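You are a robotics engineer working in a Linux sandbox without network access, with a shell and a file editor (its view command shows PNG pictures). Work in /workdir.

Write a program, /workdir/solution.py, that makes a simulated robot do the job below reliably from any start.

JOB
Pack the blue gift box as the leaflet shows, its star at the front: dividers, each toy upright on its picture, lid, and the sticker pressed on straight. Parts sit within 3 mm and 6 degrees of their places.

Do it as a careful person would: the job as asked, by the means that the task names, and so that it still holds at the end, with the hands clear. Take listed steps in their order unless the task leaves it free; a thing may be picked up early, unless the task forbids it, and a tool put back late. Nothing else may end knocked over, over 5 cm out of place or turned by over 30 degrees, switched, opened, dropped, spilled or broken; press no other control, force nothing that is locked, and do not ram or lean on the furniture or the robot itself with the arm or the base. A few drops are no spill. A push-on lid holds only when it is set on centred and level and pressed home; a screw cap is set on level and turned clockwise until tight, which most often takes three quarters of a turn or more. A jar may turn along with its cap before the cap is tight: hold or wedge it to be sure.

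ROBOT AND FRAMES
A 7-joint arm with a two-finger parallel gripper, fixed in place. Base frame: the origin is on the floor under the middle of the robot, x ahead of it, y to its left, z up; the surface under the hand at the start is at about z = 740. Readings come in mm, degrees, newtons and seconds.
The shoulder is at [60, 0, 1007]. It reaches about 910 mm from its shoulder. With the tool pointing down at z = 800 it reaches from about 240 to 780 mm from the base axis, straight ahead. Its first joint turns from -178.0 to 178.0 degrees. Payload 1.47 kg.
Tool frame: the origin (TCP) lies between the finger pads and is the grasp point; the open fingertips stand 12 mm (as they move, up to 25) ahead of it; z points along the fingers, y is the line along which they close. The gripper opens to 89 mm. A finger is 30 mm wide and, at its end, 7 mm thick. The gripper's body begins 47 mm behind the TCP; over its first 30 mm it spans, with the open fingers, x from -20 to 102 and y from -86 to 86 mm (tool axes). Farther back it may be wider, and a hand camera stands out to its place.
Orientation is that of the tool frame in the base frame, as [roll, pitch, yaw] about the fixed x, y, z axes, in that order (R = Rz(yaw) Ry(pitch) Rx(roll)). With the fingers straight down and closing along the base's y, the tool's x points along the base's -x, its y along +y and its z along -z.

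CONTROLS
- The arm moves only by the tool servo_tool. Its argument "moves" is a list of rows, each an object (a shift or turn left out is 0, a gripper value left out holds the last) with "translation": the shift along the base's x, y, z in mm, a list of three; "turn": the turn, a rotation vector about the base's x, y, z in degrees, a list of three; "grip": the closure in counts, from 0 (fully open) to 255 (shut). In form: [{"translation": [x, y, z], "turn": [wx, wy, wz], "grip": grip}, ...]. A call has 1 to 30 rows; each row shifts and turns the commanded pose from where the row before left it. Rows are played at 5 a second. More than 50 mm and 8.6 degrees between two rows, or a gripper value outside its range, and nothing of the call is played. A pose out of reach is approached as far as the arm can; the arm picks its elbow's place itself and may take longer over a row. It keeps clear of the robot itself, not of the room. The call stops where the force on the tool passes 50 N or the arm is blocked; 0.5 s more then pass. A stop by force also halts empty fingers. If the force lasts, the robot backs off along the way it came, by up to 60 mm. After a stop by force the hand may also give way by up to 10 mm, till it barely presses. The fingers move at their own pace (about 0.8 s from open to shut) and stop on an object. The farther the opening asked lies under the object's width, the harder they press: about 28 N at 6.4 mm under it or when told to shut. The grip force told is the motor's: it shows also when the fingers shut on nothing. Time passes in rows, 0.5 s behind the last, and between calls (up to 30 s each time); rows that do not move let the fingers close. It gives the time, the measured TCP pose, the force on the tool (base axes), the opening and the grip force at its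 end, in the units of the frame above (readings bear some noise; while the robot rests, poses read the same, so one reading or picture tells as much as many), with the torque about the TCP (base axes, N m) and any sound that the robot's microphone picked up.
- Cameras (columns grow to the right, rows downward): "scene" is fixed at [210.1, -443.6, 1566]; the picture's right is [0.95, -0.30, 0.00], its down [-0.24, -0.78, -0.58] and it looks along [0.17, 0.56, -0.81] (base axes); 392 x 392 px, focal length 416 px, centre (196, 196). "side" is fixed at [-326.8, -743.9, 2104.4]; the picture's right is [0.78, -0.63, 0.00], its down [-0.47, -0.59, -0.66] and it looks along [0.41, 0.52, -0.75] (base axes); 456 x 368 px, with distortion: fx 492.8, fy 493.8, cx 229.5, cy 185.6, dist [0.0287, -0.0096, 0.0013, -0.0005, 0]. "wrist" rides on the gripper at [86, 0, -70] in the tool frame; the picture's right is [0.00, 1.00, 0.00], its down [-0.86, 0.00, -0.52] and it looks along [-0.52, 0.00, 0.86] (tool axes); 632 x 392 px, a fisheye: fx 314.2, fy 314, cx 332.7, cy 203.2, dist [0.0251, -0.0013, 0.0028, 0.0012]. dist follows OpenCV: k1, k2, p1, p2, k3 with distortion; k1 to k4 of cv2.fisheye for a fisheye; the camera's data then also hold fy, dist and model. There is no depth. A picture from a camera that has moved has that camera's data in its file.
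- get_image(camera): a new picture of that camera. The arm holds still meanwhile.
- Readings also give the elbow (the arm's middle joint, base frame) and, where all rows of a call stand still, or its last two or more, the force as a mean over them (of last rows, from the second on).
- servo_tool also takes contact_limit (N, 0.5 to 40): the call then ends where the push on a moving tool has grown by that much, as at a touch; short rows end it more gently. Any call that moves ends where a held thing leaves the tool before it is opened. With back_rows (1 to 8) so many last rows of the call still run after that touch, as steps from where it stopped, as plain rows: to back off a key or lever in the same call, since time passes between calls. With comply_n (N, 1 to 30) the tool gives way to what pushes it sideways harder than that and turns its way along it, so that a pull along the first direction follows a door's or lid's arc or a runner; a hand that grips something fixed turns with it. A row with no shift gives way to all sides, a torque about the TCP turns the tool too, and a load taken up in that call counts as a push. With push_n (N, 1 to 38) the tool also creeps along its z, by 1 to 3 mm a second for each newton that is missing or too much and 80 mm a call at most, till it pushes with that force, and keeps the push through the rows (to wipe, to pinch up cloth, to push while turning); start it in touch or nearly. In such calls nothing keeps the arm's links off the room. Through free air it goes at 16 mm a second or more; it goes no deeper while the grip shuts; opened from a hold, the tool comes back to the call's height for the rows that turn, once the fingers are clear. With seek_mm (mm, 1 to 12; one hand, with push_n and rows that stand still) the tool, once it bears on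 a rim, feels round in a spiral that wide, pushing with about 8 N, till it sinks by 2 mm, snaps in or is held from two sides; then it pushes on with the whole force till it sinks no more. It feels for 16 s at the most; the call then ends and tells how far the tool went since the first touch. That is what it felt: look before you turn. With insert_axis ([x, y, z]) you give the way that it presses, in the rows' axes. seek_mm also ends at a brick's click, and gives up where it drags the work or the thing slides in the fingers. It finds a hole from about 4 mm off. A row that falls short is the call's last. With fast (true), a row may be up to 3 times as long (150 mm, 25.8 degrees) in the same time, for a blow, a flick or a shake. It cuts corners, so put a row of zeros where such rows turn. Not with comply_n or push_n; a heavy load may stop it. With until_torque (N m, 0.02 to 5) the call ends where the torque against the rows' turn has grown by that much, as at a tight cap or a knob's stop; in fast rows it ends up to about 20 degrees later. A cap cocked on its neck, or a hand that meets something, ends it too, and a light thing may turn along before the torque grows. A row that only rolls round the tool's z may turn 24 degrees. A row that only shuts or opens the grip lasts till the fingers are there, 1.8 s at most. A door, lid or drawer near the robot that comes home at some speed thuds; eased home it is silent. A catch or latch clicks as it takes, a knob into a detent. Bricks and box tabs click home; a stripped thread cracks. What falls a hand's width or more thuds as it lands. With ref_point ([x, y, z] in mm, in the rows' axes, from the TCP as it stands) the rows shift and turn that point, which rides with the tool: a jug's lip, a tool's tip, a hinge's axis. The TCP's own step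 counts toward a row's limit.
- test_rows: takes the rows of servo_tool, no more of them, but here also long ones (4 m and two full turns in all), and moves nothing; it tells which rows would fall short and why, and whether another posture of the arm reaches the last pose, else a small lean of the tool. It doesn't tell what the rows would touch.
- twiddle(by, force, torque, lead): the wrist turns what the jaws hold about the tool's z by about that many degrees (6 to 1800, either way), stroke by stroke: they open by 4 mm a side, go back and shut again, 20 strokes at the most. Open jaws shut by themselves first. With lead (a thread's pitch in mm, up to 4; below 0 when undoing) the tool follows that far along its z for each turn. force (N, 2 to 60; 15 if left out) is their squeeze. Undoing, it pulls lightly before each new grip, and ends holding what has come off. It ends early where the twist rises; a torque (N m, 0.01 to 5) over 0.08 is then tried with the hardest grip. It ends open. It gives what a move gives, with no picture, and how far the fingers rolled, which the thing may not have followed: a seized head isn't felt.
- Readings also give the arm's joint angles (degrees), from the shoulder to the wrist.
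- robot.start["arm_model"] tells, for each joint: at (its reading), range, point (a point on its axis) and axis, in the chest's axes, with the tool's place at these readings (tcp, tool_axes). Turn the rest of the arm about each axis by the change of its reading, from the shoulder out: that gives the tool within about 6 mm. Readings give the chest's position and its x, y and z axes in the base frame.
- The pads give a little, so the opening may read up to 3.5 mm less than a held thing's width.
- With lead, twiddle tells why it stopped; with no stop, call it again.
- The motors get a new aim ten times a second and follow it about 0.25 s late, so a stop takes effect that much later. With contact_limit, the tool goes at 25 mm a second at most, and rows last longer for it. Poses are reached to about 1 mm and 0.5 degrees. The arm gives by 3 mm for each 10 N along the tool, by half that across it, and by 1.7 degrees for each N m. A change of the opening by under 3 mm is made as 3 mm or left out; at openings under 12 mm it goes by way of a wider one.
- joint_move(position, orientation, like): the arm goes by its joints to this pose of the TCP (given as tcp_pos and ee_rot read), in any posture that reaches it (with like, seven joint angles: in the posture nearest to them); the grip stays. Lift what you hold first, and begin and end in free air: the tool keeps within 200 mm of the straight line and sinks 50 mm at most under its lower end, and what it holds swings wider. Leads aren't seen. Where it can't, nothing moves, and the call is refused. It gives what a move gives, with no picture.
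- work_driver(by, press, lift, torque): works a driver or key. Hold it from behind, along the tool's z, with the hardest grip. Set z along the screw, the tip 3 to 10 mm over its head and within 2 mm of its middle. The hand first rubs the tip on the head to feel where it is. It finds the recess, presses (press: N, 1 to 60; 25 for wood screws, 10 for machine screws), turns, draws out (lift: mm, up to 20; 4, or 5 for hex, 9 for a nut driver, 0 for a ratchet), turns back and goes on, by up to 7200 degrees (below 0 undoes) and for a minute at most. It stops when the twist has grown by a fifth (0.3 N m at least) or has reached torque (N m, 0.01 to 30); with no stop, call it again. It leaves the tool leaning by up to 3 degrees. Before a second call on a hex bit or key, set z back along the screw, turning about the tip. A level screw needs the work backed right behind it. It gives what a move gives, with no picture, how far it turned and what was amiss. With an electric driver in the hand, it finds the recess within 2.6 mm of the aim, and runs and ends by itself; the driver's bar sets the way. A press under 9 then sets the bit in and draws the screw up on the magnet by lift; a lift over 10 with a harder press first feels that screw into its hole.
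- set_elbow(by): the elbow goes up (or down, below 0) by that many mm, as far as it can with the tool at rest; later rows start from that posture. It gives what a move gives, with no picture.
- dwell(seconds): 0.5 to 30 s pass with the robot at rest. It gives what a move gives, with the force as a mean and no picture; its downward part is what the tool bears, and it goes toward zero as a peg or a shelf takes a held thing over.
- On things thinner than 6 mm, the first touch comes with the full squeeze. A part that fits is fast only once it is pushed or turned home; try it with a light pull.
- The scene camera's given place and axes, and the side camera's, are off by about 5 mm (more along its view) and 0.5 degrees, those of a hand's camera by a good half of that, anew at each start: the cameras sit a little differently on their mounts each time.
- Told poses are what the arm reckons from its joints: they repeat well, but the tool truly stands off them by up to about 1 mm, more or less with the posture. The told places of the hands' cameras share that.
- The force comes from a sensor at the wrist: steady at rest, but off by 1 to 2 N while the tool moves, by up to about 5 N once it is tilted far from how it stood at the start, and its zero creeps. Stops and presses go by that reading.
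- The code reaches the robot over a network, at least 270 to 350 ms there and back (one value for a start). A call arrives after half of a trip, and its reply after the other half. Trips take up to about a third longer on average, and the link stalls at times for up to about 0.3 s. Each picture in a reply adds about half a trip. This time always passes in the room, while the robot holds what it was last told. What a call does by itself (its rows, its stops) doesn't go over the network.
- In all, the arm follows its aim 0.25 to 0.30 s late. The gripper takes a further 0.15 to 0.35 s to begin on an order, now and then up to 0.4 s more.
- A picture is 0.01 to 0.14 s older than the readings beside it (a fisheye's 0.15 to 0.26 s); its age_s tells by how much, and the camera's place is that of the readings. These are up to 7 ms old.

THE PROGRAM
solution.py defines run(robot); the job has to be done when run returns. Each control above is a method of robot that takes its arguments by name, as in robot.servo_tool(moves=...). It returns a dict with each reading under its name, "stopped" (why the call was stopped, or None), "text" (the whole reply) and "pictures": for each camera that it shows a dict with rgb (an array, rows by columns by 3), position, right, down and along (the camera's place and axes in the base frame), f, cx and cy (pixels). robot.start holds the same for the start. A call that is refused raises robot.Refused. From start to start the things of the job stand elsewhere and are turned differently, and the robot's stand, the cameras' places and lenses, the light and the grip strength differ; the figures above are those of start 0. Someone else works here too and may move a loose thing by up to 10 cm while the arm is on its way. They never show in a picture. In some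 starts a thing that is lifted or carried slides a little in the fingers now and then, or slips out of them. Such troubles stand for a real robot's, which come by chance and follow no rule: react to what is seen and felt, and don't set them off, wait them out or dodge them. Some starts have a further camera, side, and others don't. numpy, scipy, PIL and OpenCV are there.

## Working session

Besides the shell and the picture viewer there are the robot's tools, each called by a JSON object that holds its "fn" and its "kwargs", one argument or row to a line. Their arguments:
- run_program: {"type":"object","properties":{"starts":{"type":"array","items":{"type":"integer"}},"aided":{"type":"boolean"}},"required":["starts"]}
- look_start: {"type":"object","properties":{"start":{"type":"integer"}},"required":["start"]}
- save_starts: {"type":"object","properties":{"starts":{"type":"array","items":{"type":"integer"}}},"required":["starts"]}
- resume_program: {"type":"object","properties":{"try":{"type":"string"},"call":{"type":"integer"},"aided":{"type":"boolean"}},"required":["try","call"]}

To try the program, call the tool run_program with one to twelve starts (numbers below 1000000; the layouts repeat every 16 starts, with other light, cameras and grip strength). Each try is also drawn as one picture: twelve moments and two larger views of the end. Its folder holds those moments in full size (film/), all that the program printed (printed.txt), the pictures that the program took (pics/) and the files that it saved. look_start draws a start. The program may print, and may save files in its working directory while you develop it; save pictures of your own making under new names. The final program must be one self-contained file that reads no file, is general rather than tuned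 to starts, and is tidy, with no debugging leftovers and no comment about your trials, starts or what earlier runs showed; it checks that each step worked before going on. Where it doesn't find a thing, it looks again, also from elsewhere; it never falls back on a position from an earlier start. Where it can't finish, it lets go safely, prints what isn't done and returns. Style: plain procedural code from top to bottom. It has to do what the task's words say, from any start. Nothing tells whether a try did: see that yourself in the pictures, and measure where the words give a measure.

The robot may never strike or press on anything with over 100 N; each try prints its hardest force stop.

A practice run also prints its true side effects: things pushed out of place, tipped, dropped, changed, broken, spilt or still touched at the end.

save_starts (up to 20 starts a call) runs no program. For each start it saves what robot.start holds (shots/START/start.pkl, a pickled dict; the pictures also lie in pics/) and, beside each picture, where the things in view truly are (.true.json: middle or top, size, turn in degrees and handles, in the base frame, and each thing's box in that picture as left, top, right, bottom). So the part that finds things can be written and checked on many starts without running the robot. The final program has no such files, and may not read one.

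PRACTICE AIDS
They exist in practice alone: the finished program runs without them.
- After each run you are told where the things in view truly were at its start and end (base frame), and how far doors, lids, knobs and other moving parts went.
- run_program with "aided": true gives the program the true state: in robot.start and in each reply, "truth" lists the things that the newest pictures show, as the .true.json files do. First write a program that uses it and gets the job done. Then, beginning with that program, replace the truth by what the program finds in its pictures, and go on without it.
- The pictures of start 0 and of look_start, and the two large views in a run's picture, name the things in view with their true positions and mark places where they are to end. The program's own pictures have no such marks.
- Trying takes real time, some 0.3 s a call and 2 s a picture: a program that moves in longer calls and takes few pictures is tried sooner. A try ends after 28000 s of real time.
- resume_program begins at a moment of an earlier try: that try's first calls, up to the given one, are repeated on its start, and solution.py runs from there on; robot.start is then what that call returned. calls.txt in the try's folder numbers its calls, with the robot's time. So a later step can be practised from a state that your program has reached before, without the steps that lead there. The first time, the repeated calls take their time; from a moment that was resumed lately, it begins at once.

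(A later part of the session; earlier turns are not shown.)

```bash
cd /workdir; sed -n 975,1370p solution.py
```

```text
    travel(robot, pose)
    return look(robot)


# ---------------------------------------------------------------- choosing a hold

def obstacles(kind, near):
    """Points on what stands about a place, apart from the thing of this kind, from its upper outlines down."""
    shapes = {'box': np.vstack([frame_marks(88, 79) + 62 * UP, frame_marks(85, 76) + 62 * UP, frame_marks(82, 73) + 40 * UP]),
              'lid': np.vstack([frame_marks(45, 10) + 44 * UP, grid(range(-91, 92, 13), range(-81, 82, 9), (22,))]),
              'sticker': np.vstack([frame_marks(22, 28), grid(range(-56, 57, 14), range(-3, 108, 11))]),
              'leaflet': np.vstack([grid(range(-230, 231, 20), (0.3 * z - 150,), (z,)) for z in range(50, 301, 50)]),
              **{name: frame_marks(length / 2, 1.5) for name, (length, _, _) in DIVIDERS.items()},
              **{name: toy_rings(name)[0][1:, ::2].reshape(-1, 3) for name in TOYS}}
    rack = grid(range(-48, 49, 12), (-17, -6, 6, 17), (-23,))
    tops = np.vstack([outward(pose, shapes[name]) for name, pose in W['seen'].items() if name != kind]
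                     + [outward(pose, rack) for name, pose in W['home'].items() if name in DIVIDERS])
    distances = np.linalg.norm((tops - near)[:, :2], axis=1)
    points = np.vstack([tops[distances < (45 if drop % 12 else 130 if drop else 400)] - drop * UP for drop in range(0, 60, 3)])
    return points[points[:, 2] > W['table'] + 4]


def clearance(tool, opening, points):
    """How far the hand at a pose stays from the points; below zero where they are in its way."""
    x, y, z = inward(tool, points).T
    tip, half = tip_reach(opening), opening / 2
    parts = ((0, 15, half + 7, tip), (0, 15, half + 11.5, tip - 17), (0, 16, half + 17, tip - 38), (0, 18, half + 28, tip - 48),
             (41, 61, 60 + 0.6 * half, -47), (0, 46, 46, -77))
    gaps = np.array([[abs(x - middle) - long, abs(y) - wide, z - front] for middle, long, wide, front in parts])
    return (np.linalg.norm(np.maximum(gaps, 0), axis=1) + np.minimum(gaps.max(1), 0)).min()


def effort(tool):
    """What speaks against a tool pose in free air: the limits of the arm, and grasps that failed there."""
    strain = max(205 - stretch(tool), stretch(raised(tool, 30)) - 638, 0)
    twist = max(abs(roll(tool)) - 150 + (180 - tilt(tool)) / 1.5, 0)
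    failures = sum(abs(place - tool[0]).max() < 12 and abs(axes - tool[1]).max() < 0.3 for place, axes in W['failed'])
    return 3 * strain + strain ** 2 / 3 + 20 * twist + abs(roll(tool)) / 30 + 80 * failures


def awkwardness(tool, opening, around):
    """What speaks against a tool pose among things."""
    gap = clearance(tool, opening, around)
    return max(12 - gap, 0) ** 2 + 50 * max(1.5 - gap, 0) + effort(tool)


def steep_enough(axes):
    return axes[2, 2] < -0.56 and PITCHES[0] <= -np.degrees(np.arcsin(axes[2, 0])) <= PITCHES[1]


def backed(tool, distance):
    """The tool pose a distance higher up, in the plane between the fingers."""
    return tool[0] + distance * unit(UP - tool[1][:, 1] * tool[1][2, 1]), tool[1]


def tip_height(tool, opening):
    """The height of the fingertips' lowest corner."""
    return outward(tool, grid((-15, 15), (-opening / 2 - 7, opening / 2 + 7), (tip_reach(opening),)))[:, 2].min()


def kept_above(tool, opening, level):
    return backed(tool, max(level - tip_height(tool, opening), 0) / np.sqrt(1 - tool[1][2, 1] ** 2))


def bite(tool, width, points):
    """How far inside the outline of the pads the deepest of these points lies."""
    x, _, z = inward(tool, points).T
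    return np.minimum(15 - abs(x), tip_reach(width) - z).max()


def toy_width(kind, low, high):
    return 2 * np.interp(np.arange(low, high), *np.array(TOYS[kind][0]).T, right=0).max()


def toy_grasp(kind, pose):
    """The grasp of a standing toy, and its opening, that keeps the hand clear of the neighbours and the arm at ease."""
    height = GRIP_HEIGHT.get(kind, 37.5)
    tips, width = pose[0] + (height - 26) * UP, toy_width(kind, height, 52)
    around = obstacles(kind, tips)
    around = around[(around[:, 2] > tips[2] - 15) & (np.linalg.norm(around - tips, axis=1) < 220)]
    around = np.vstack([around, tips - 100 * UP])
    front = heading(W['seen']['box'][1][:, 0])
    options = []
    for yaw, pitch, lean in product(range(0, 360, 15), (0, -7, 7, -14, 14, -21, 21, -28), (0, -6, 6)):
        axes = pointing(front + yaw, pitch) @ turn([lean, 0, 0])
        for spare, aside in product((14, 8), (0, -6, 6) if within_box(tips) and yaw % 90 == 0 else (0,)):
            grasp = tips_at(tips + aside * pointing(front + yaw)[:, 0], axes, width)
            cost = awkwardness(grasp, width + spare, around) + abs(pitch) + 20 * abs(lean) - 5 * spare + 5 * abs(aside)
            options.append(((grasp, width + spare), -cost))
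    return ranked(options)[0][0]


def toy_holds(kind, pose):
    """The ways to take a toy that lies or leans, across its axis or from end to end: (path, opening, toy's pose, cost)."""
    pose = pose[0], about_z(heading(pose[1][:, 2])) @ turn([0, tilt(pose), 0])
    level = toy_foot(kind, pose) + 1
    for height, spin, slant in product((42, 26, 11), range(0, 360, 15), range(-180, 180, 10)):
        axes = pose[1] @ pointing(spin, slant)
        if steep_enough(axes) and (height - 26) * np.cos(np.radians(slant)) > -3:
            width, core = toy_width(kind, height - 12, height + 12), outward(pose, grid((0,), (0,), height - np.r_[20:33:2]))
            stands = PITCHES[0] - 10 < slant < PITCHES[1] + 10
            for depth, spare in product((6, 12), (7, 14)):
                tool = kept_above(tips_at(core[3] + depth * axes[:, 2], axes, width), width + spare, level)
                depth = bite(tool, width, core)
                if depth > 3.5:
                    cost = 100 * (not stands) + max(abs(slant) - 50, 0) / 4 + 15 * (height != 42) - 4 * min(depth, 8) - 3 * spare
                    yield [backed(tool, 45), tool], width + spare, turned(pose, spin * UP), cost + (180 - tilt(tool)) / 4
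    length = TOYS[kind][0][-1][0]
    middle = outward(pose, (0, 0, length / 2 - 26))
    for spin, side, aside in product(range(0, 360, 10), (90, -90), (0, -8, 8)):
        axes = pose[1] @ about_z(spin) @ turn([side, 0, 0])
        if steep_enough(axes):
            tool = kept_above(tips_at(middle + axes @ [aside, 0, 9], axes, length), length + 10, level)
            if bite(tool, length, outward(pose, [(0, 0, length - 26)])) > 4:
                yield [backed(tool, 45), tool], length + 10, pose, 120 + abs(aside) + (180 - tilt(tool)) / 4


def snug_hold(kind, pose, around):
    """A hold, from a random search, for a toy that has little room: (path, opening, toy's pose, clearance)."""
    rings = toy_rings(kind, 6)[0]
    skin = outward(pose, np.linspace(rings[:-1], rings[1:], 15).reshape(-1, 3))

    def rated(values):
        yaw, pitch, lean, aside, depth = values
        axes = pointing(yaw, pitch) @ turn([lean, 0, 0])
        tips = pose[0] + axes @ [aside, 0, depth]
        x, y, z = inward((tips, axes), skin).T
        inside = np.minimum(15 - abs(x), -z)
        if inside.max() < 5 or not steep_enough(axes):
            return (values, None), -1e6
        spanned, gripped, bitten = (y[inside > margin] for margin in (-1, 0, 4))
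        opening = np.ptp(spanned) + 4
        tool = tips_at(tips + axes[:, 1] * (spanned.max() + spanned.min()) / 2, axes, opening)
        gap = min(clearance(tool, opening, around), tip_height(tool, opening) - W['table'])
        skew = np.degrees(np.arcsin(abs(axes[:, 1] @ pose[1][:, 2])))
        cost = (30 * max(np.ptp(gripped) - np.ptp(bitten), 0.3) + 25 * max(14 - np.ptp(gripped), 0) + opening - np.ptp(gripped)
                + min(skew, 90 - skew) ** 2 / 15 + (180 - tilt(tool)) / 4 + 6 * max(4 - gap, 0) ** 2 - 300 * min(gap, 0) + effort(tool))
        return (values, ([nudged(tool, ahead * np.eye(6)[2]) for ahead in (-45, 0, 3.5)], opening, pose, gap)), -cost

    found = [rated(values) for values in np.random.uniform(-1, 1, (3000, 5)) * [180, 45, 30, 30, 25]]
    for keep, rounds, step in ((40, 40, 4), (12, 120, 2), (4, 200, 1)):
        found = ranked(found)[:keep]
        for _ in range(rounds):
            tried = [rated(values + np.random.normal(0, step, 5) * [2.5, 2.5, 1.5, 1, 1]) for (values, _), _ in found]
            found = [ranked(pair)[0] for pair in zip(found, tried)]
    return ranked(found)[0][0][1]


def scoop(edge, along, twist, side, pitch):
    """The path on which the fingers get a divider's edge between them and raise it by twist; and that edge's pose then."""
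    risen = compose(turned(nudged(edge, -36 * np.eye(6)[2]), [twist, 0, 0]), (36 * UP, np.eye(3)))
    axes = risen[1] @ pointing(side, pitch)
    entry = tips_at(outward(edge, (along, 0, 0)) - risen[1] @ [0, 0.13 * twist, 11], axes, 3)
    return [(entry[0] + 35 * risen[1][:, 2], axes), entry, tips_at(outward(risen, (along, 0, -12)), axes, 3)], risen


def divider_holds(kind, pose):
    """The ways to take a divider, by its faces at either edge or across its width: (path, opening, its pose, cost)."""
    for along, side, pitch in product(np.linspace(-1, 1, 7) * (DIVIDERS[kind][0] / 2 - 10), (0, 180), range(-45, 46, 15)):
        cost = abs(along) / 2 + abs(pitch) / 2
        for upper, twist in product((True, False), range(-45, 46, 15)):
            edge = pose if upper else other_edge(pose)
            path, risen = scoop(edge, along, twist, side, pitch)
            opening = 16 + abs(twist) / 4.5
            if steep_enough(path[1][1]) and tilt(risen) <= tilt(edge) + 1 and tip_height(path[1], opening) > W['table'] + 1:
                yield path, opening, risen if upper else other_edge(risen), cost + abs(twist) * (0.5 + abs(along) / 45) + 200 * (not upper)
        for face, twist in product((90, -90), range(-20, 21, 10)):
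            axes = pose[1] @ turn([face + twist, 0, 0]) @ pointing(side, pitch)
            if steep_enough(axes):
                tips = outward(pose, (along, 0, -18)) + (1.5 + 0.32 * abs(twist)) * axes[:, 2]
                tool = kept_above(tips_at(tips, axes, 36), 40, W['table'] - 0.3)
                edges = [outward(pose, grid(along + np.r_[-15:16:3], (0,), (z,))) for z in (0, -36)]
                if min(bite(tool, 36, points) for points in edges) > 0.5:
                    deeper = kept_above(backed(tool, -3.5), 40, W['table'] - 0.3)
                    yield [backed(tool, 30), tool, deeper], 46, pose, cost + 70 + 3 * abs(twist) + abs(pitch)


def best_hold(kind, holds, around):
    """Of the holds, the one that suits hand and arm best: (path, opening, the thing's pose, clearance)."""
    rated = [((path, opening, pose, clearance(path[1], opening, around)), -cost - awkwardness(path[1], opening, around))
             for path, opening, pose, cost in holds]
    require(rated, f'the {kind} lies where the hand cannot take it')
    return ranked(rated)[0][0]


# ---------------------------------------------------------------- finding things

def survey(robot, radius, side):
    """Pictures all round the front of the robot, looking along the arc to one side."""
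    open_to(robot, 89)
    angles = sorted(range(-40, 111, 30), reverse=bool(bearing(ARM['pose'][0]) > 35))
    return [look_from(robot, (polar(angle, radius, 315), pointing(angle + 90 * side, -10))) for angle in angles]


def views_about(robot, place, height):
    open_to(robot, 89)
    return [look_from(robot, overhead(place, height, offset, -8)) for offset in (90, 180, -90, 0)]


def outlooks(robot, kind):
    """Ever wider sets of pictures: about the place where a thing was last seen, then of the whole table."""
    yield views_about(robot, W['seen'][kind][0], 320) if kind in W['seen'] else W['survey']
    for radius, side in ((430, -1), (560, 1)):
        W['survey'] = survey(robot, radius, side)
        yield W['survey']


def footprints(kind):
    """The ground that other things cover, where kind is not to be sought."""
    return [(pose, FOOTPRINTS[name]) for name, pose in W['seen'].items() if name in FOOTPRINTS and name != kind
            and not (name in DIVIDERS and within_box(pose[0]))]


def guesses(robot, kind):
    """Places to try for a thing: where it was last seen, then what more and more pictures show."""
    if kind in W['seen'] and kind not in W['fallen']:
        yield W['seen'][kind]
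    elif kind in DIVIDERS and kind in W['home']:
        yield W['home'][kind]
    if kind in ('box', 'sticker'):
        for views in outlooks(robot, kind):
            yield from [pose for pose, _ in seek(views, kind, footprints(kind))[:2]]
    else:
        yield recover(robot, kind)


def locate(robot, kind, stand, opening):
    """Finds a thing and ends with the hand at stand(pose) above it. Gives its pose as seen from there, and the view."""
    for pose in guesses(robot, kind):
        open_to(robot, opening)
        for _ in range(3):
            guess = pose
            view = look_from(robot, stand(guess))
            pose = refit(view, kind, guess)
            if pose is None:
                break
            if np.less_equal(apart(pose, guess), (6, 4)).all():
                W['fallen'].discard(kind)
                return pose, view
    raise Trouble(f'the {kind} was not found')


def study_table(robot):
    """Finds everything. The box is measured from all sides and felt, and with it the camera's mount."""
    W['survey'] = survey(robot, 430, -1)
    for box in guesses(robot, 'box'):
        views = [look_from(robot, overhead(box[0], *stand)) for stand in
                 ((260, -60, 0), (230, -90, -30), (260, -180, 0), (340, -180, 0), (330, -270, -30), (260, -300, 0))]
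        box, agreement = fit_edges(views, box_edges, box, (15, 15, 5, 0, 0, 5, 4, 4, 4, 0.4, 0.4, 0.4), 16)
        W['mount'] = np.zeros(6)
        if agreement > 0.75:
            floor = press(robot, outward(box, (0, 0, 4)), heading(box[1][:, 0]), 4, 80)
            again = refit(look_from(robot, overhead(box[0], 260, -180, 0)), 'box', box)
            require(abs(floor) < 8 and again and apart(again, box)[0] < 10, 'the floor of the box was not felt')
            box, _ = fit_edges(views, box_edges, raised(box, floor), (15, 15, 0, 0, 0, 5, 4, 4, 4, 0.4, 0.4, 0.4), 16)
            W['table'] = box[0][2]
            W['seen']['box'], W['cells'] = read_floor(views + W['survey'], box)
            break
    require('box' in W['seen'], 'the box was not found')
    W['seen']['leaflet'] = nudged(scan(views + W['survey'], 'leaflet', 1)[0][0], 150 * np.eye(6)[1])
    for kind in ['lid', 'sticker', *TOYS, *DIVIDERS]:
        found = [(pose, score - max(np.linalg.norm(pose[0] - box[0]) - 500, 0) / 1000)
                 for pose, score in seek(W['survey'] + (views if kind in TOYS else []), kind, footprints(kind))]
        if found:
            W['seen'][kind] = W['home'][kind] = ranked(found)[0][0]


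def front_kept(box):
    """A new pose of the box, with the front that is nearest to the last one."""
    return box[0], box[1] @ about_z(180 * (box[1][:, 0] @ W['seen']['box'][1][:, 0] < 0))


def keep_box(box):
    """Notes a new pose of the box. What is packed goes along."""
    shift = compose(front_kept(box), inverse(W['seen']['box']))
    packed = {kind: compose(shift, pose) for kind, pose in W['seen'].items() if within_box(pose[0])}
    W['seen'].update(packed, box=front_kept(box))


def find_box(robot):
    keep_box(locate(robot, 'box', lambda box: overhead(box[0], 250, -180, 0), 89)[0])


def box_stayed(view):
    """Notes the box's pose in a view. True where it is about where it was."""
    last = W['seen']['box']
    box = refit(view, 'box', last)
    if box:
        keep_box(box)
    return bool(box) and apart(box, last)[0] < 5


def holds(robot, check, *arguments):
    """Makes a check by touch. Where it fails the box may have been moved, so that is found anew for a second one."""
    if check(robot, *arguments):
        return True
    find_box(robot)
    return check(robot, *arguments)


def in_box(x, y, z, yaw):
    """A place in the box's frame, turned by yaw or its opposite, whichever suits the arm."""
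    box = W['seen']['box']
    front = heading(box[1][:, 0])
    return np.array([x, y, z], float), about_z(easy_yaw(outward(box, (x, y, z)), front + yaw) - front)


# ---------------------------------------------------------------- taking and placing

def from_above(place, grasp):
    """For an upright thing at a place: its pose once the fingers have squared it, and the path to the grasp."""
    across = grasp[1][:, 1]
    along = unit(np.cross(across, UP))
    place = place - across * (across @ (place - grasp[0]))
    return (place, np.array([along, across, np.cross(along, across)]).T), [raised(grasp, 28), grasp]


def seize(robot, kind, pose, path, narrowest):
    """Goes along a path and grips the thing, which then has this pose."""
    opening = ARM['width']
    travel(robot, raised(path[0], 32))
    move(robot, path[0])
    W['failed'].append(path[1])
    if not follow(robot, path[1:], 5, contact_limit=6):
        near = apart(ARM['pose'], path[-1])[0] < 4.5
        move(robot, raised(ARM['aim'], 1.5) if near else path[0], 10)
        require(near, f'the fingers met something at the {kind}')
    grip(robot, 0)
    require(narrowest < ARM['width'] < opening - 1, f'the fingers missed the {kind}')
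    W['failed'].clear()
    LOAD.update(kind=kind, narrowest=narrowest, source=ARM['aim'], held=compose(inverse(ARM['aim']), pose))


def take(robot, kind, pose, path, narrowest):
    seize(robot, kind, pose, path, narrowest)
    lift(robot, 30, 8)
    lift(robot, 52, 20)


def let_go(robot, wider):
    LOAD.clear()
    open_to(robot, ARM['width'] + wider)
    lift(robot, 28, 10)
    lift(robot, 50)


def sink(robot, pose):
    """Lowers the tool to a pose and on until it bears. Gives how far above the pose it stopped."""
    if move(robot, raised(pose, 6), 3, contact_limit=5):
        move(robot, raised(pose, -6), 1.5, contact_limit=5)
    return ARM['pose'][0][2] - pose[0][2]


def free_hand(robot):
    """Sets a load down where it was taken, and leaves the hand above the things. It keeps the sticker."""
    if LOAD.get('kind') == 'sticker':
        lift(robot, 60, 5)
        return
    if LOAD:
        source = LOAD['source']
        lift(robot, max(source[0][2] + 75 - ARM['pose'][0][2], 0), 15)
        travel(robot, raised(source, 75))
        sink(robot, source)
    let_go(robot, 10)


def goal(place):
    """The tool pose that has the load at a place in the box's frame."""
    return compose(compose(W['seen']['box'], place), inverse(LOAD['held']))


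def measure_load(view):
    """Corrects the pose of the load in the tool's frame."""
    if LOAD['kind'] not in TOYS:
        spread = (6, 2, 6, 4, 4, 3) if LOAD['kind'] == 'lid' else (6, 1, 0, 0, 0, 0)
        pose = refit(view, LOAD['kind'], compose(view['tool'], LOAD['held']), spread, 24)
        if pose:
            LOAD['held'] = compose(inverse(view['tool']), pose)


def line_up(robot, place, hover):
    """Hovers above a place in the box's frame, and measures from there the load and, unless that hides it, the box."""
    for _ in range(4):
        before = goal(place)
        view = look_from(robot, raised(before, hover))
        measure_load(view)
        box = W['seen']['box'] if LOAD['kind'] == 'lid' else refit(view, 'box', W['seen']['box'])
        if box is None:
            find_box(robot)
        else:
            keep_box(box)
            if apart(goal(place), before)[0] < 12:
                return
    raise Trouble('the box would not stay in place')
```

```bash
cd /workdir; sed -n 1370,1560p solution.py; echo ......; sed -n 1650,1890p solution.py
```

```text
def press(robot, place, yaw, force, hover):
    """Presses on a place with the shut fingertips, from a height and back. Gives how far above it they stopped."""
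    pose = tips_at(place, pointing(easy_yaw(place, yaw)), 0)
    open_to(robot, 0)
    travel(robot, raised(pose, hover))
    if move(robot, raised(pose, 3), 5, contact_limit=force):
        move(robot, raised(pose, -4 - force * 0.35), 1, contact_limit=force)
    height = ARM['pose'][0][2] - pose[0][2]
    lift(robot, hover - height)
    return height


# ---------------------------------------------------------------- dividers

def divider_grasp(pose):
    return tips_at(pose[0] - 16.5 * UP, pointing(easy_yaw(pose[0], heading(pose[1][:, 0])), -12), 3)


def slip_between_walls(robot, place):
    """Dips the divider's near end into the box, leads it to the wall and levels it. True where it is between the walls."""
    corner = np.array([-DIVIDERS[LOAD['kind']][0] / 2, 0, -36])

    def dipped(gap, height, slope):
        axes = turn([0, -slope, 0])
        return goal(compose(place, (corner + [gap, 0, height] - axes @ corner, axes)))

    move(robot, dipped(2.5, 66, 4))
    return follow(robot, [dipped(2.5, 50, 4), dipped(-0.7, 50, 4), dipped(-1.9, 50, 0)], 1.5, contact_limit=5)


def divider_seated(robot, kind, place):
    """Presses near both ends of a divider's place. True where its top edge is felt there."""
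    top = compose(W['seen']['box'], place)
    spots = outward(top, grid((27 - DIVIDERS[kind][0] / 2, DIVIDERS[kind][0] / 2 - 27), (0,)))
    return max(abs(press(robot, spot, heading(top[1][:, 0]), 6, 45)) for spot in spots) < 3


def slide_down(robot, place):
    """Lowers the divider from between the walls into its guides. True where it went down."""
    for aside, slid in ((0, 7), (0, 11), (0.8, 12), (-0.8, 16)):
        view = look(robot)
        measure_load(view)
        if not box_stayed(view):
            break
        aim = goal(nudged(place, np.array([0, aside, 0, 0, 0, 0])))
        move(robot, raised(aim, 43), 3, contact_limit=5)
        height = sink(robot, aim)
        if height < slid:
            return True
        lift(robot, 50 - height, 5)
    return False


def fit_divider(robot, kind):
    pose, _ = locate(robot, kind, lambda guess: raised(divider_grasp(guess), 90), 20)
    W['seen'][kind] = pose
    if abs(pose[0][2] - W['table'] - 41) < 0.5 and not within_box(pose[0]):
        W['home'][kind] = pose
    take(robot, kind, *from_above(pose[0], divider_grasp(pose)), 1.5)
    x, y, yaw = DIVIDERS[kind][2]
    place = in_box(x, y, 40, yaw)
    for _ in range(3):
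        line_up(robot, place, 92)
        if slip_between_walls(robot, place) and slide_down(robot, place):
            W['seen'][kind] = compose(W['seen']['box'], place)
            let_go(robot, 10)
            require(holds(robot, divider_seated, kind, place), f'the {kind} is not down in its guides')
            return
        lift(robot, 40, 10)
    raise Trouble(f'the {kind} would not go in')


# ---------------------------------------------------------------- toys

def find_toy(robot, kind):
    """Looks straight down on a toy. Gives the way from where it stands to its place in the box."""
    def stand(guess):
        tool = camera_at(guess[0], 210, pointing(heading(toy_grasp(kind, guess)[0][1][:, 1]) - 90, -15))
        return tool if stretch(tool) < 638 else camera_at(guess[0], 210, pointing(bearing(guess[0]) + 150, -15))

    pose, view = locate(robot, kind, stand, 60)
    if within_box(pose[0]) and not box_stayed(view):
        find_box(robot)
    W['seen'][kind] = pose
    return outward(W['seen']['box'], (*W['cells'][kind], 30)) - pose[0]


def toy_place(kind):
    """A toy's place in the box. The fingers close along a wall, and in a corner they lean away from the other."""
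    x, y = W['cells'][kind]
    place = in_box(x, y, 30, 0 if 76 - abs(y) > 85 - abs(x) else 90)
    lean = np.clip(toy_width(kind, GRIP_HEIGHT.get(kind, 37.5), 52) / 2 - 10.5, 0, 5) if x and y else 0
    axes = turn([0, -np.sign(x) * lean, 0])
    return place[0] - 26 * UP + 26 * axes[:, 2], axes @ place[1]


def check_toy(robot, kind):
    """Looks at a toy that was let go in its cell. A small miss, in the tool's axes, shifts the aim from then on."""
    W['seen'][kind] = compose(W['seen']['box'], (np.array([*W['cells'][kind], 30]), np.eye(3)))
    tool = pointing(heading(ARM['aim'][1][:, 1]) - 90)
    way = find_toy(robot, kind)
    if np.linalg.norm(way) < 4:
        W['miss'] -= 0.3 * way @ tool
    require(np.linalg.norm(way) < 2.3, f'the {kind} is not on its picture')


def pack_toy(robot, kind):
    if np.linalg.norm(find_toy(robot, kind)) < 2.3:
        return
    grasp, opening = toy_grasp(kind, W['seen'][kind])
    if clearance(grasp, opening, obstacles(kind, grasp[0])) < 1:
        shift_toy(robot, kind, W['seen'][kind])
        raise Trouble(f'the {kind} stood too close to something')
    open_to(robot, opening)
    take(robot, kind, *from_above(W['seen'][kind][0], grasp), 6)
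    LOAD['held'] = LOAD['held'][0] + W['miss'], LOAD['held'][1]
    place = toy_place(kind)
    for _ in range(2):
        line_up(robot, place, 85)
        move(robot, raised(goal(place), 62))
        height = sink(robot, goal(place))
        if height < 16:
            let_go(robot, 8)
            return check_toy(robot, kind)
        lift(robot, 70 - height, 10)
    raise Trouble(f'the {kind} would not go in')


# ---------------------------------------------------------------- lid

def lid_grasp(pose):
    """The grasp across the bow's knot, leaning as far as the arm's reach needs."""
    yaw = easy_yaw(pose[0], heading(pose[1][:, 0]))
    for pitch in range(0, -36, -5):
        grasp = tips_at(outward(pose, (0, 0, 25.5 + 15 * np.sin(np.radians(-pitch)))), pointing(yaw, pitch), 19)
        if stretch(raised(grasp, 30)) < 638:
            break
    return grasp


def lid_seated(robot):
    """Presses on the bow's knot, harder if need be. True where the lid is right down."""
    box = W['seen']['box']
    return any(abs(press(robot, outward(box, (0, 0, 83)), heading(box[1][:, 0]), force, 35)) < 1.5 for force in (20, 36))


def press_lid(robot):
    require(holds(robot, lid_seated), 'the lid is not right down')


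def close_lid(robot):
    if 'lid' in W['fallen']:
        recover(robot, 'lid')
        for kind in W['cells']:
            persist(robot, pack_toy, kind)
    find_box(robot)
    pose, _ = locate(robot, 'lid', lambda guess: raised(lid_grasp(guess), 110), 36)
    W['seen']['lid'] = W['home']['lid'] = pose
    take(robot, 'lid', *from_above(pose[0], lid_grasp(pose)), 12)
    place = in_box(0, 0, 43, 0)
    for aside in ((0, 0), (0, 0), (1, 1), (-1, -1), (1, -1), (-1, 1)):
        line_up(robot, place, 60)
        aim = goal(nudged(place, np.array([*aside, 0, 0, 0, 0])))
        move(robot, raised(aim, 30))
        height = sink(robot, aim)
        if height < 15:
            let_go(robot, 16)
            del W['seen']['lid']
            W['closed'] = True
            return
        lift(robot, 35 - height, 10)
    raise Trouble('the lid would not go on')


# ---------------------------------------------------------------- sticker

def pinch(frame, along, height, lean):
    """A tool pose with the fingertips over a frame's y axis, their faces across it, leaning to point along it."""
    return compose(frame, tips_at(np.array([0, along, height]), turn([lean, 0, 0]) @ pointing(W['flip']), 3))


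def sticker_place(box):
    return compose(front_kept(box), (np.array([53, -47, 65.5]), np.eye(3)))


def over_feeder(sticker):
    """A stand above the sticker, with the hand that way round in which its last joint suits the feeder and the lid."""
    def strain(flip):
        at_feeder, at_lid = (abs(roll((pose[0], pose[1] @ pointing(flip))))
                             for pose in (sticker, sticker_place(W['seen']['box'])))
......
    if kind in TOYS:
        others = [pose[0] for name, pose in W['seen'].items() if name in TOYS and name != kind]
        cells = outward(W['seen']['box'], [(x, y, 30) for x, y in CELLS])
        return places + [cell for cell in cells if all(np.linalg.norm(cell - other) > 20 for other in others)]
    return places + [W['seen']['box'][0]]


def close_up(robot, kind, place):
    """The likeliest pose of a thing near a place, and its score. Toys that it has pushed aside there are noted too."""
    views = views_about(robot, place, 240)
    for name, pose in W['seen'].items():
        if name in TOYS and name not in W['fallen'] and np.linalg.norm(pose[0] - place) < 70:
            pushed, agreement = fit_toy(views, name, pose, (15, 15, 0, 0, 0, 0))
            W['seen'][name] = pushed if agreement > 0.1 else pose
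    return any_pose(views, kind, place)


def search(robot, kind):
    """Finds a toy, a divider or the lid, however it lies."""
    sure, enough = (0.42, 0.2) if kind in TOYS else (0.55, 0.28)
    found = []
    for views in outlooks(robot, kind):
        tried = []
        for guess, score in ranked(any_pose(views, kind, place) for place in likely_places(views, kind)):
            new = all(np.linalg.norm(guess[0] - place) > 20 for place in tried)
            if new and len(tried) < 3 and score > 0.12:
                tried.append(guess[0])
                found = ranked(found + [close_up(robot, kind, guess[0])])
                if found[0][1] > sure:
                    return found[0][0]
    require(found and found[0][1] > enough, f'the {kind} was not found')
    return found[0][0]


def set_down(robot, tool, wider, asides=(0,)):
    """Carries the load to a tool pose, lowers it until it bears and opens the fingers. It feels for a slot to the sides."""
    travel(robot, raised(tool, 85))
    move(robot, raised(tool, 60))
    for aside in asides:
        aim = outward(tool, (0, aside, 0)), tool[1]
        if aside:
            follow(robot, [raised(ARM['aim'], 4), raised(aim, ARM['aim'][0][2] + 4 - aim[0][2])], 3)
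        if sink(robot, aim) < 6:
            break
    W['seen'][LOAD['kind']] = compose(ARM['aim'], LOAD['held'])
    LOAD.clear()
    grip(robot, ARM['width'] + wider)


def put_back(robot):
    """Returns the load to where it stood at first."""
    home = W['home'][LOAD['kind']]
    around = obstacles(LOAD['kind'], home[0])
    tools = [compose(turned(home, yaw * UP), inverse(LOAD['held'])) for yaw in (0, 180)]
    tool = min(tools, key=lambda one: awkwardness(one, 0, around[around[:, 2] > home[0][2] + 5]))
    set_down(robot, tool, 12, (0, 1, -1, 6.5) if LOAD['kind'] in DIVIDERS else (0,))
    let_go(robot, 0)


def toy_rest(kind):
    """The tool pose that stands the held toy on a free spot, or else lays it there so that the next hold can."""
    held, opening = LOAD['held'], ARM['width'] + 16
    slopes = {pitch: tilt(compose((UP, pointing(0, pitch)), held)) for pitch in range(PITCHES[0], PITCHES[1] + 1)}
    stands = min(slopes.values()) < 12
    pitch = min(slopes, key=lambda pitch: abs(slopes[pitch] - 90 * (not stands)) + abs(pitch) / 20)
    homes = np.array([pose[0] for name, pose in W['home'].items() if name in TOYS])
    options = []
    for spot in np.unique((homes[:, None] + homes).reshape(-1, 3) / 2, axis=0):
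        around = obstacles(kind, spot)
        crowding = max(60 - np.linalg.norm((around - spot)[:, :2], axis=1).min(), 0) ** 2 / 3
        for yaw in range(0, 360, 30):
            toy = spot, pointing(yaw, pitch) @ held[1]
            tool = compose(raised(toy, W['table'] - toy_foot(kind, toy)), inverse(held))
            tool = kept_above(tool, opening, W['table'])
            cost = awkwardness(tool, opening, around) + crowding + np.linalg.norm(spot - np.median(homes, 0)) / 5
            cost += 5 * max(240 - stretch(raised(tool, 85)), 0)
            if not stands:
                cost += min(awkwardness(tips_at(spot - 16 * UP, pointing(heading(toy[1][:, 2]) + side, lean), 30), 40, around)
                            for side, lean in ((0, -45), (180, 45)))
            options.append((tool, -cost))
    return ranked(options)[0][0]


def shift_toy(robot, kind, pose):
    """Takes a toy, however it lies, to a free spot. It ends standing where the hold allows that."""
    W['fallen'].add(kind)
    around = obstacles(kind, pose[0])
    hold = best_hold(kind, toy_holds(kind, pose), around)
    path, opening, pose, gap = hold if hold[3] > 2.5 else snug_hold(kind, pose, around)
    require(gap > -1, f'the {kind} lies where the hand cannot take it')
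    open_to(robot, opening)
    take(robot, kind, pose, path, 6)
    set_down(robot, toy_rest(kind), 16)
    let_go(robot, 0)


def right_toy(robot, kind, pose):
    """Takes a toy one step toward standing. True where it stands."""
    floor = W['table'] + 4 * within_box(pose[0])
    pose = (pose[0], np.eye(3)) if tilt(pose) < 22 else pose
    gap = toy_foot(kind, pose) - floor
    W['seen'][kind] = pose = raised(pose, -gap * (gap < 5))
    if tilt(pose) > 0:
        shift_toy(robot, kind, pose)
    return tilt(pose) == 0


def drag(robot, kind, pose):
    """Drags a lying divider lengthwise under the fingertips. False, with nothing done, where that makes no room for a hold."""
    around, way = obstacles(kind, pose[0]), unit(pose[1][:, 0] * [1, 1, 0])
    middle = outward(pose, (0, 0, -18))

    def in_the_way(distance):
        return (abs((around - middle - distance * way) @ pose[1]) < (DIVIDERS[kind][0] / 2, 30, 12)).all(1).sum()

    options = []
    for distance in (-81, -54, -27, 27, 54, 81):
        path, opening, _, gap = best_hold(kind, divider_holds(kind, (pose[0] + distance * way, pose[1])), around)
        tools = [tips_at(middle + along * way, pointing(easy_yaw(middle, heading(way))), 0) for along in (0, distance)]
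        if in_the_way(distance) <= in_the_way(0) and min(gap, *(clearance(tool, 0, around) for tool in tools)) > 1:
            options.append((tools, -awkwardness(path[1], opening, around) - abs(distance)))
    if options:
        start, finish = ranked(options)[0][0]
        open_to(robot, 0)
        travel(robot, raised(start, 80))
        move(robot, raised(start, 25))
        sink(robot, start)
        move(robot, (ARM['aim'][0] + finish[0] - start[0], start[1]), 3, push_n=4)
        lift(robot, 80)
    return bool(options)


def lay_on_rim(robot, kind):
    """Lays the held divider across a corner of the box's rim, where a finger can get under its inner edge."""
    by_faces = ARM['width'] < 10
    held = other_edge(LOAD['held']) if by_faces else LOAD['held']
    around = obstacles(kind, W['seen']['box'][0])
    options = []
    for x, y, face in product((-1, 1), repeat=3):
        inside = unit(np.array([-x, -y, 0.0]))
        rest = compose(W['seen']['box'], ([85 * x, 76 * y, 63.5] + 66 * inside,
                                          np.array([np.cross(face * UP, inside), face * UP, inside]).T))
        scoops = [scoop(rest, 0, -45 * face, side, 0) for side in (0, 180)]
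        (_, entry, shut), risen = scoops[0]
        tool = compose(risen if by_faces else rest, inverse(held))
        cost = awkwardness(raised(tool, 20), 26, around) + min(awkwardness(path[1], 26, around) for path, _ in scoops)
        options.append(((tool, entry[0] - shut[0], risen[1][:, 2]), -cost - 1e6 * (tilt(tool) < 110)))
    tool, down, out = ranked(options)[0][0]
    set_down(robot, tool, 23 if by_faces else 10)
    if by_faces:
        follow(robot, [(tool[0] + down, tool[1]), (tool[0] + down + 35 * out, tool[1])], 3, contact_limit=8)
    let_go(robot, 0)


def right_divider(robot, kind, pose):
    """Takes a divider one step toward standing where the hand can take it in the usual way. True where it does."""
    around, middle = obstacles(kind, pose[0]), outward(pose, (0, 0, -18))
    if middle[2] < W['table'] + 5:
        flat = about_z(heading(pose[1][:, 0])) @ turn([90 * np.sign(pose[1][2, 1]), 0, 0])
        pose = upright(*middle[:2], 1.5)[0] + 18 * flat[:, 2], flat
    if tilt(pose) < 6 and abs(pose[1][2, 0]) < 0.03 and clearance(divider_grasp(pose), 20, around) > 2:
        W['seen'][kind] = pose[0], about_z(heading(pose[1][:, 0]))
        return True
    path, opening, gripped, gap = best_hold(kind, divider_holds(kind, pose), around)
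    if gap < 1.5 and abs(tilt(pose) - 90) < 40 and not within_box(middle) and drag(robot, kind, pose):
        return False
    open_to(robot, opening)
    take(robot, kind, gripped, path, 1.5)
    if ARM['width'] < 10 and LOAD['held'][1][2, 2] < 0:
        put_back(robot)
        return True
    lay_on_rim(robot, kind)
    return False


def right_lid(robot, kind, pose):
    """Sets the lid back on the table, unless it lies there."""
    if tilt(pose) < 3 and pose[0][2] < W['table'] + 4:
        W['seen'][kind] = upright(*pose[0][:2], 0, heading(pose[1][:, 0]))
        return True
    require(tilt(pose) < 50, 'the lid lies where the hand cannot take it')
    on_lid = compose(inverse(W['home'][kind]), lid_grasp(W['home'][kind]))
    grasp = min((compose(turned(pose, yaw * UP), on_lid) for yaw in (0, 180)), key=lambda tool: abs(roll(tool)))
    open_to(robot, 40)
    take(robot, kind, pose, [backed(grasp, 28), grasp], 12)
    put_back(robot)
    return True


def recover(robot, kind):
    """Finds a thing that no longer stands where it stood, and works on it until it stands. Gives its pose."""
    step = right_toy if kind in TOYS else right_divider if kind in DIVIDERS else right_lid
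    W['fallen'].add(kind)
    for _ in range(6):
        if kind != 'lid':
            find_box(robot)
        W['seen'][kind] = search(robot, kind)
        if step(robot, kind, W['seen'][kind]):
            W['fallen'].remove(kind)
            return W['seen'][kind]
    raise Trouble(f'the {kind} could not be put right')


# ---------------------------------------------------------------- the job

def persist(robot, step, *arguments):
    """Does a step. Where it goes wrong, frees the hand and tries again."""
    for left in range(5, -1, -1):
        try:
            return step(robot, *arguments)
        except (Trouble, ValueError, robot.Refused):
            try:
                free_hand(robot)
            except Trouble:
                let_go(robot, 10)
            if not left:
                raise


def run(robot):
    note(robot.start)
    to_do = ['dividers', 'toys', 'lid', 'sticker']
    try:
        persist(robot, study_table)
        for kind in DIVIDERS:
            persist(robot, fit_divider, kind)
        to_do.remove('dividers')
        # The second round finds any toy that was pushed off its picture in the meantime.
        for kind in 2 * list(W['cells']):
            persist(robot, pack_toy, kind)
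        to_do.remove('toys')
        persist(robot, close_lid)
        persist(robot, press_lid)
        to_do.remove('lid')
        persist(robot, lay_sticker)
        require(persist(robot, press_sticker), 'the sticker is not straight on its place')
        print('The gift box is packed.')
    except (Trouble, ValueError, robot.Refused) as trouble:
        if LOAD:
            let_go(robot, 30)
        print(f'Not done: {", ".join(to_do)}, because {trouble}.')
```

```bash
cd /workdir; cp -r src src_bak8; cat dev/ed.py; awk 'length>120 {print FNR": "$0}' solution.py
```

```text
import glob
def sub(a, b, files='/workdir/src/*.py'):
    hits=[f for f in sorted(glob.glob(files)) for _ in range(open(f).read().count(a))]
    if len(hits)!=1: print('!! FAILED', len(hits), repr(a[:70])); return
    s=open(hits[0]).read(); open(hits[0],'w').write(s.replace(a,b))
def redef(name, text):
    """replace a top-level function (text '' removes it)"""
    import re
    for f in sorted(glob.glob('/workdir/src/*.py')):
        s=open(f).read(); m=re.search(r'^def %s\(.*?(?=^\S|\Z)'%name, s.replace('\ndef %s('%name,'\ndef %s('%name), re.S|re.M)
        i=s.find('\ndef %s('%name)
        if i<0: continue
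        m=re.search(r'\n\n\n(?=\S)', s[i+1:]); j=i+1+m.start() if m else len(s.rstrip('\n'))
        s=s[:i+1]+text.strip('\n')+s[j:] if text else s[:i-2]+s[j:]
        open(f,'w').write(s); return
    print('!! NO DEF', name)
51:     'cupcake': ([(0, 12), (19.5, 16.5), (19.6, 17.3), (29.5, 16.7), (31, 12), (41, 10.5), (43.5, 4), (47, 4.8), (52.5, 1)],
64: FOOTPRINTS = {'box': (88, 79), 'lid': (92, 83), 'sticker': (20, 20), 'leaflet': (200, 150), **dict.fromkeys(DIVIDERS, (90, 8))}
424:     """Seen from straight above, a standing toy is a set of circles. Gives the pose at their centre, and their roundness."""
523:         return 0, 360, [(sheet, ['white', 'blue'], 0.6), (sheet, ['blue'], 5.0), (foot, ['white'], 0.6), (table, ['wood'], 0.8)]
621:     models = {'box': box_edges, 'lid': lid_edges, 'sticker': sticker_edges, 'laid': laid_edges, 'free end': free_end_edges}
780:         labels = cv2.connectedComponents(cv2.dilate(np.uint8((share(view, [colour]) > 0.4) & ~known), np.ones((5, 5))))[1]
886:     """Keeps the readings and the pose that the arm is commanded to, and notices a lost load. True where nothing stopped."""
951:     legs = [(start[0] + share * (pose[0] - start[0]), about_z(spin * (share - 1)) @ pose[1]) for share in (1 / 3, 2 / 3, 1)]
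983:     shapes = {'box': np.vstack([frame_marks(88, 79) + 62 * UP, frame_marks(85, 76) + 62 * UP, frame_marks(82, 73) + 40 * UP]),
993:     points = np.vstack([tops[distances < (45 if drop % 12 else 130 if drop else 400)] - drop * UP for drop in range(0, 60, 3)])
1001:     parts = ((0, 15, half + 7, tip), (0, 15, half + 11.5, tip - 17), (0, 16, half + 17, tip - 38), (0, 18, half + 28, tip - 48),
1068:     """The ways to take a toy that lies or leans, across its axis or from end to end: (path, opening, toy's pose, cost)."""
1074:             width, core = toy_width(kind, height - 12, height + 12), outward(pose, grid((0,), (0,), height - np.r_[20:33:2]))
1080:                     cost = 100 * (not stands) + max(abs(slant) - 50, 0) / 4 + 15 * (height != 42) - 4 * min(depth, 8) - 3 * spare
1081:                     yield [backed(tool, 45), tool], width + spare, turned(pose, spin * UP), cost + (180 - tilt(tool)) / 4
1110:         cost = (30 * max(np.ptp(gripped) - np.ptp(bitten), 0.3) + 25 * max(14 - np.ptp(gripped), 0) + opening - np.ptp(gripped)
1111:                 + min(skew, 90 - skew) ** 2 / 15 + (180 - tilt(tool)) / 4 + 6 * max(4 - gap, 0) ** 2 - 300 * min(gap, 0) + effort(tool))
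1124:     """The path on which the fingers get a divider's edge between them and raise it by twist; and that edge's pose then."""
1133:     for along, side, pitch in product(np.linspace(-1, 1, 7) * (DIVIDERS[kind][0] / 2 - 10), (0, 180), range(-45, 46, 15)):
1139:             if steep_enough(path[1][1]) and tilt(risen) <= tilt(edge) + 1 and tip_height(path[1], opening) > W['table'] + 1:
1140:                 yield path, opening, risen if upper else other_edge(risen), cost + abs(twist) * (0.5 + abs(along) / 45) + 200 * (not upper)
1390:     """Dips the divider's near end into the box, leads it to the wall and levels it. True where it is between the walls."""
1514:     return any(abs(press(robot, outward(box, (0, 0, 83)), heading(box[1][:, 0]), force, 35)) < 1.5 for force in (20, 36))
1685:     """Carries the load to a tool pose, lowers it until it bears and opens the fingers. It feels for a slot to the sides."""
1727:                 cost += min(awkwardness(tips_at(spot - 16 * UP, pointing(heading(toy[1][:, 2]) + side, lean), 30), 40, around)
1758:     """Drags a lying divider lengthwise under the fingertips. False, with nothing done, where that makes no room for a hold."""
```

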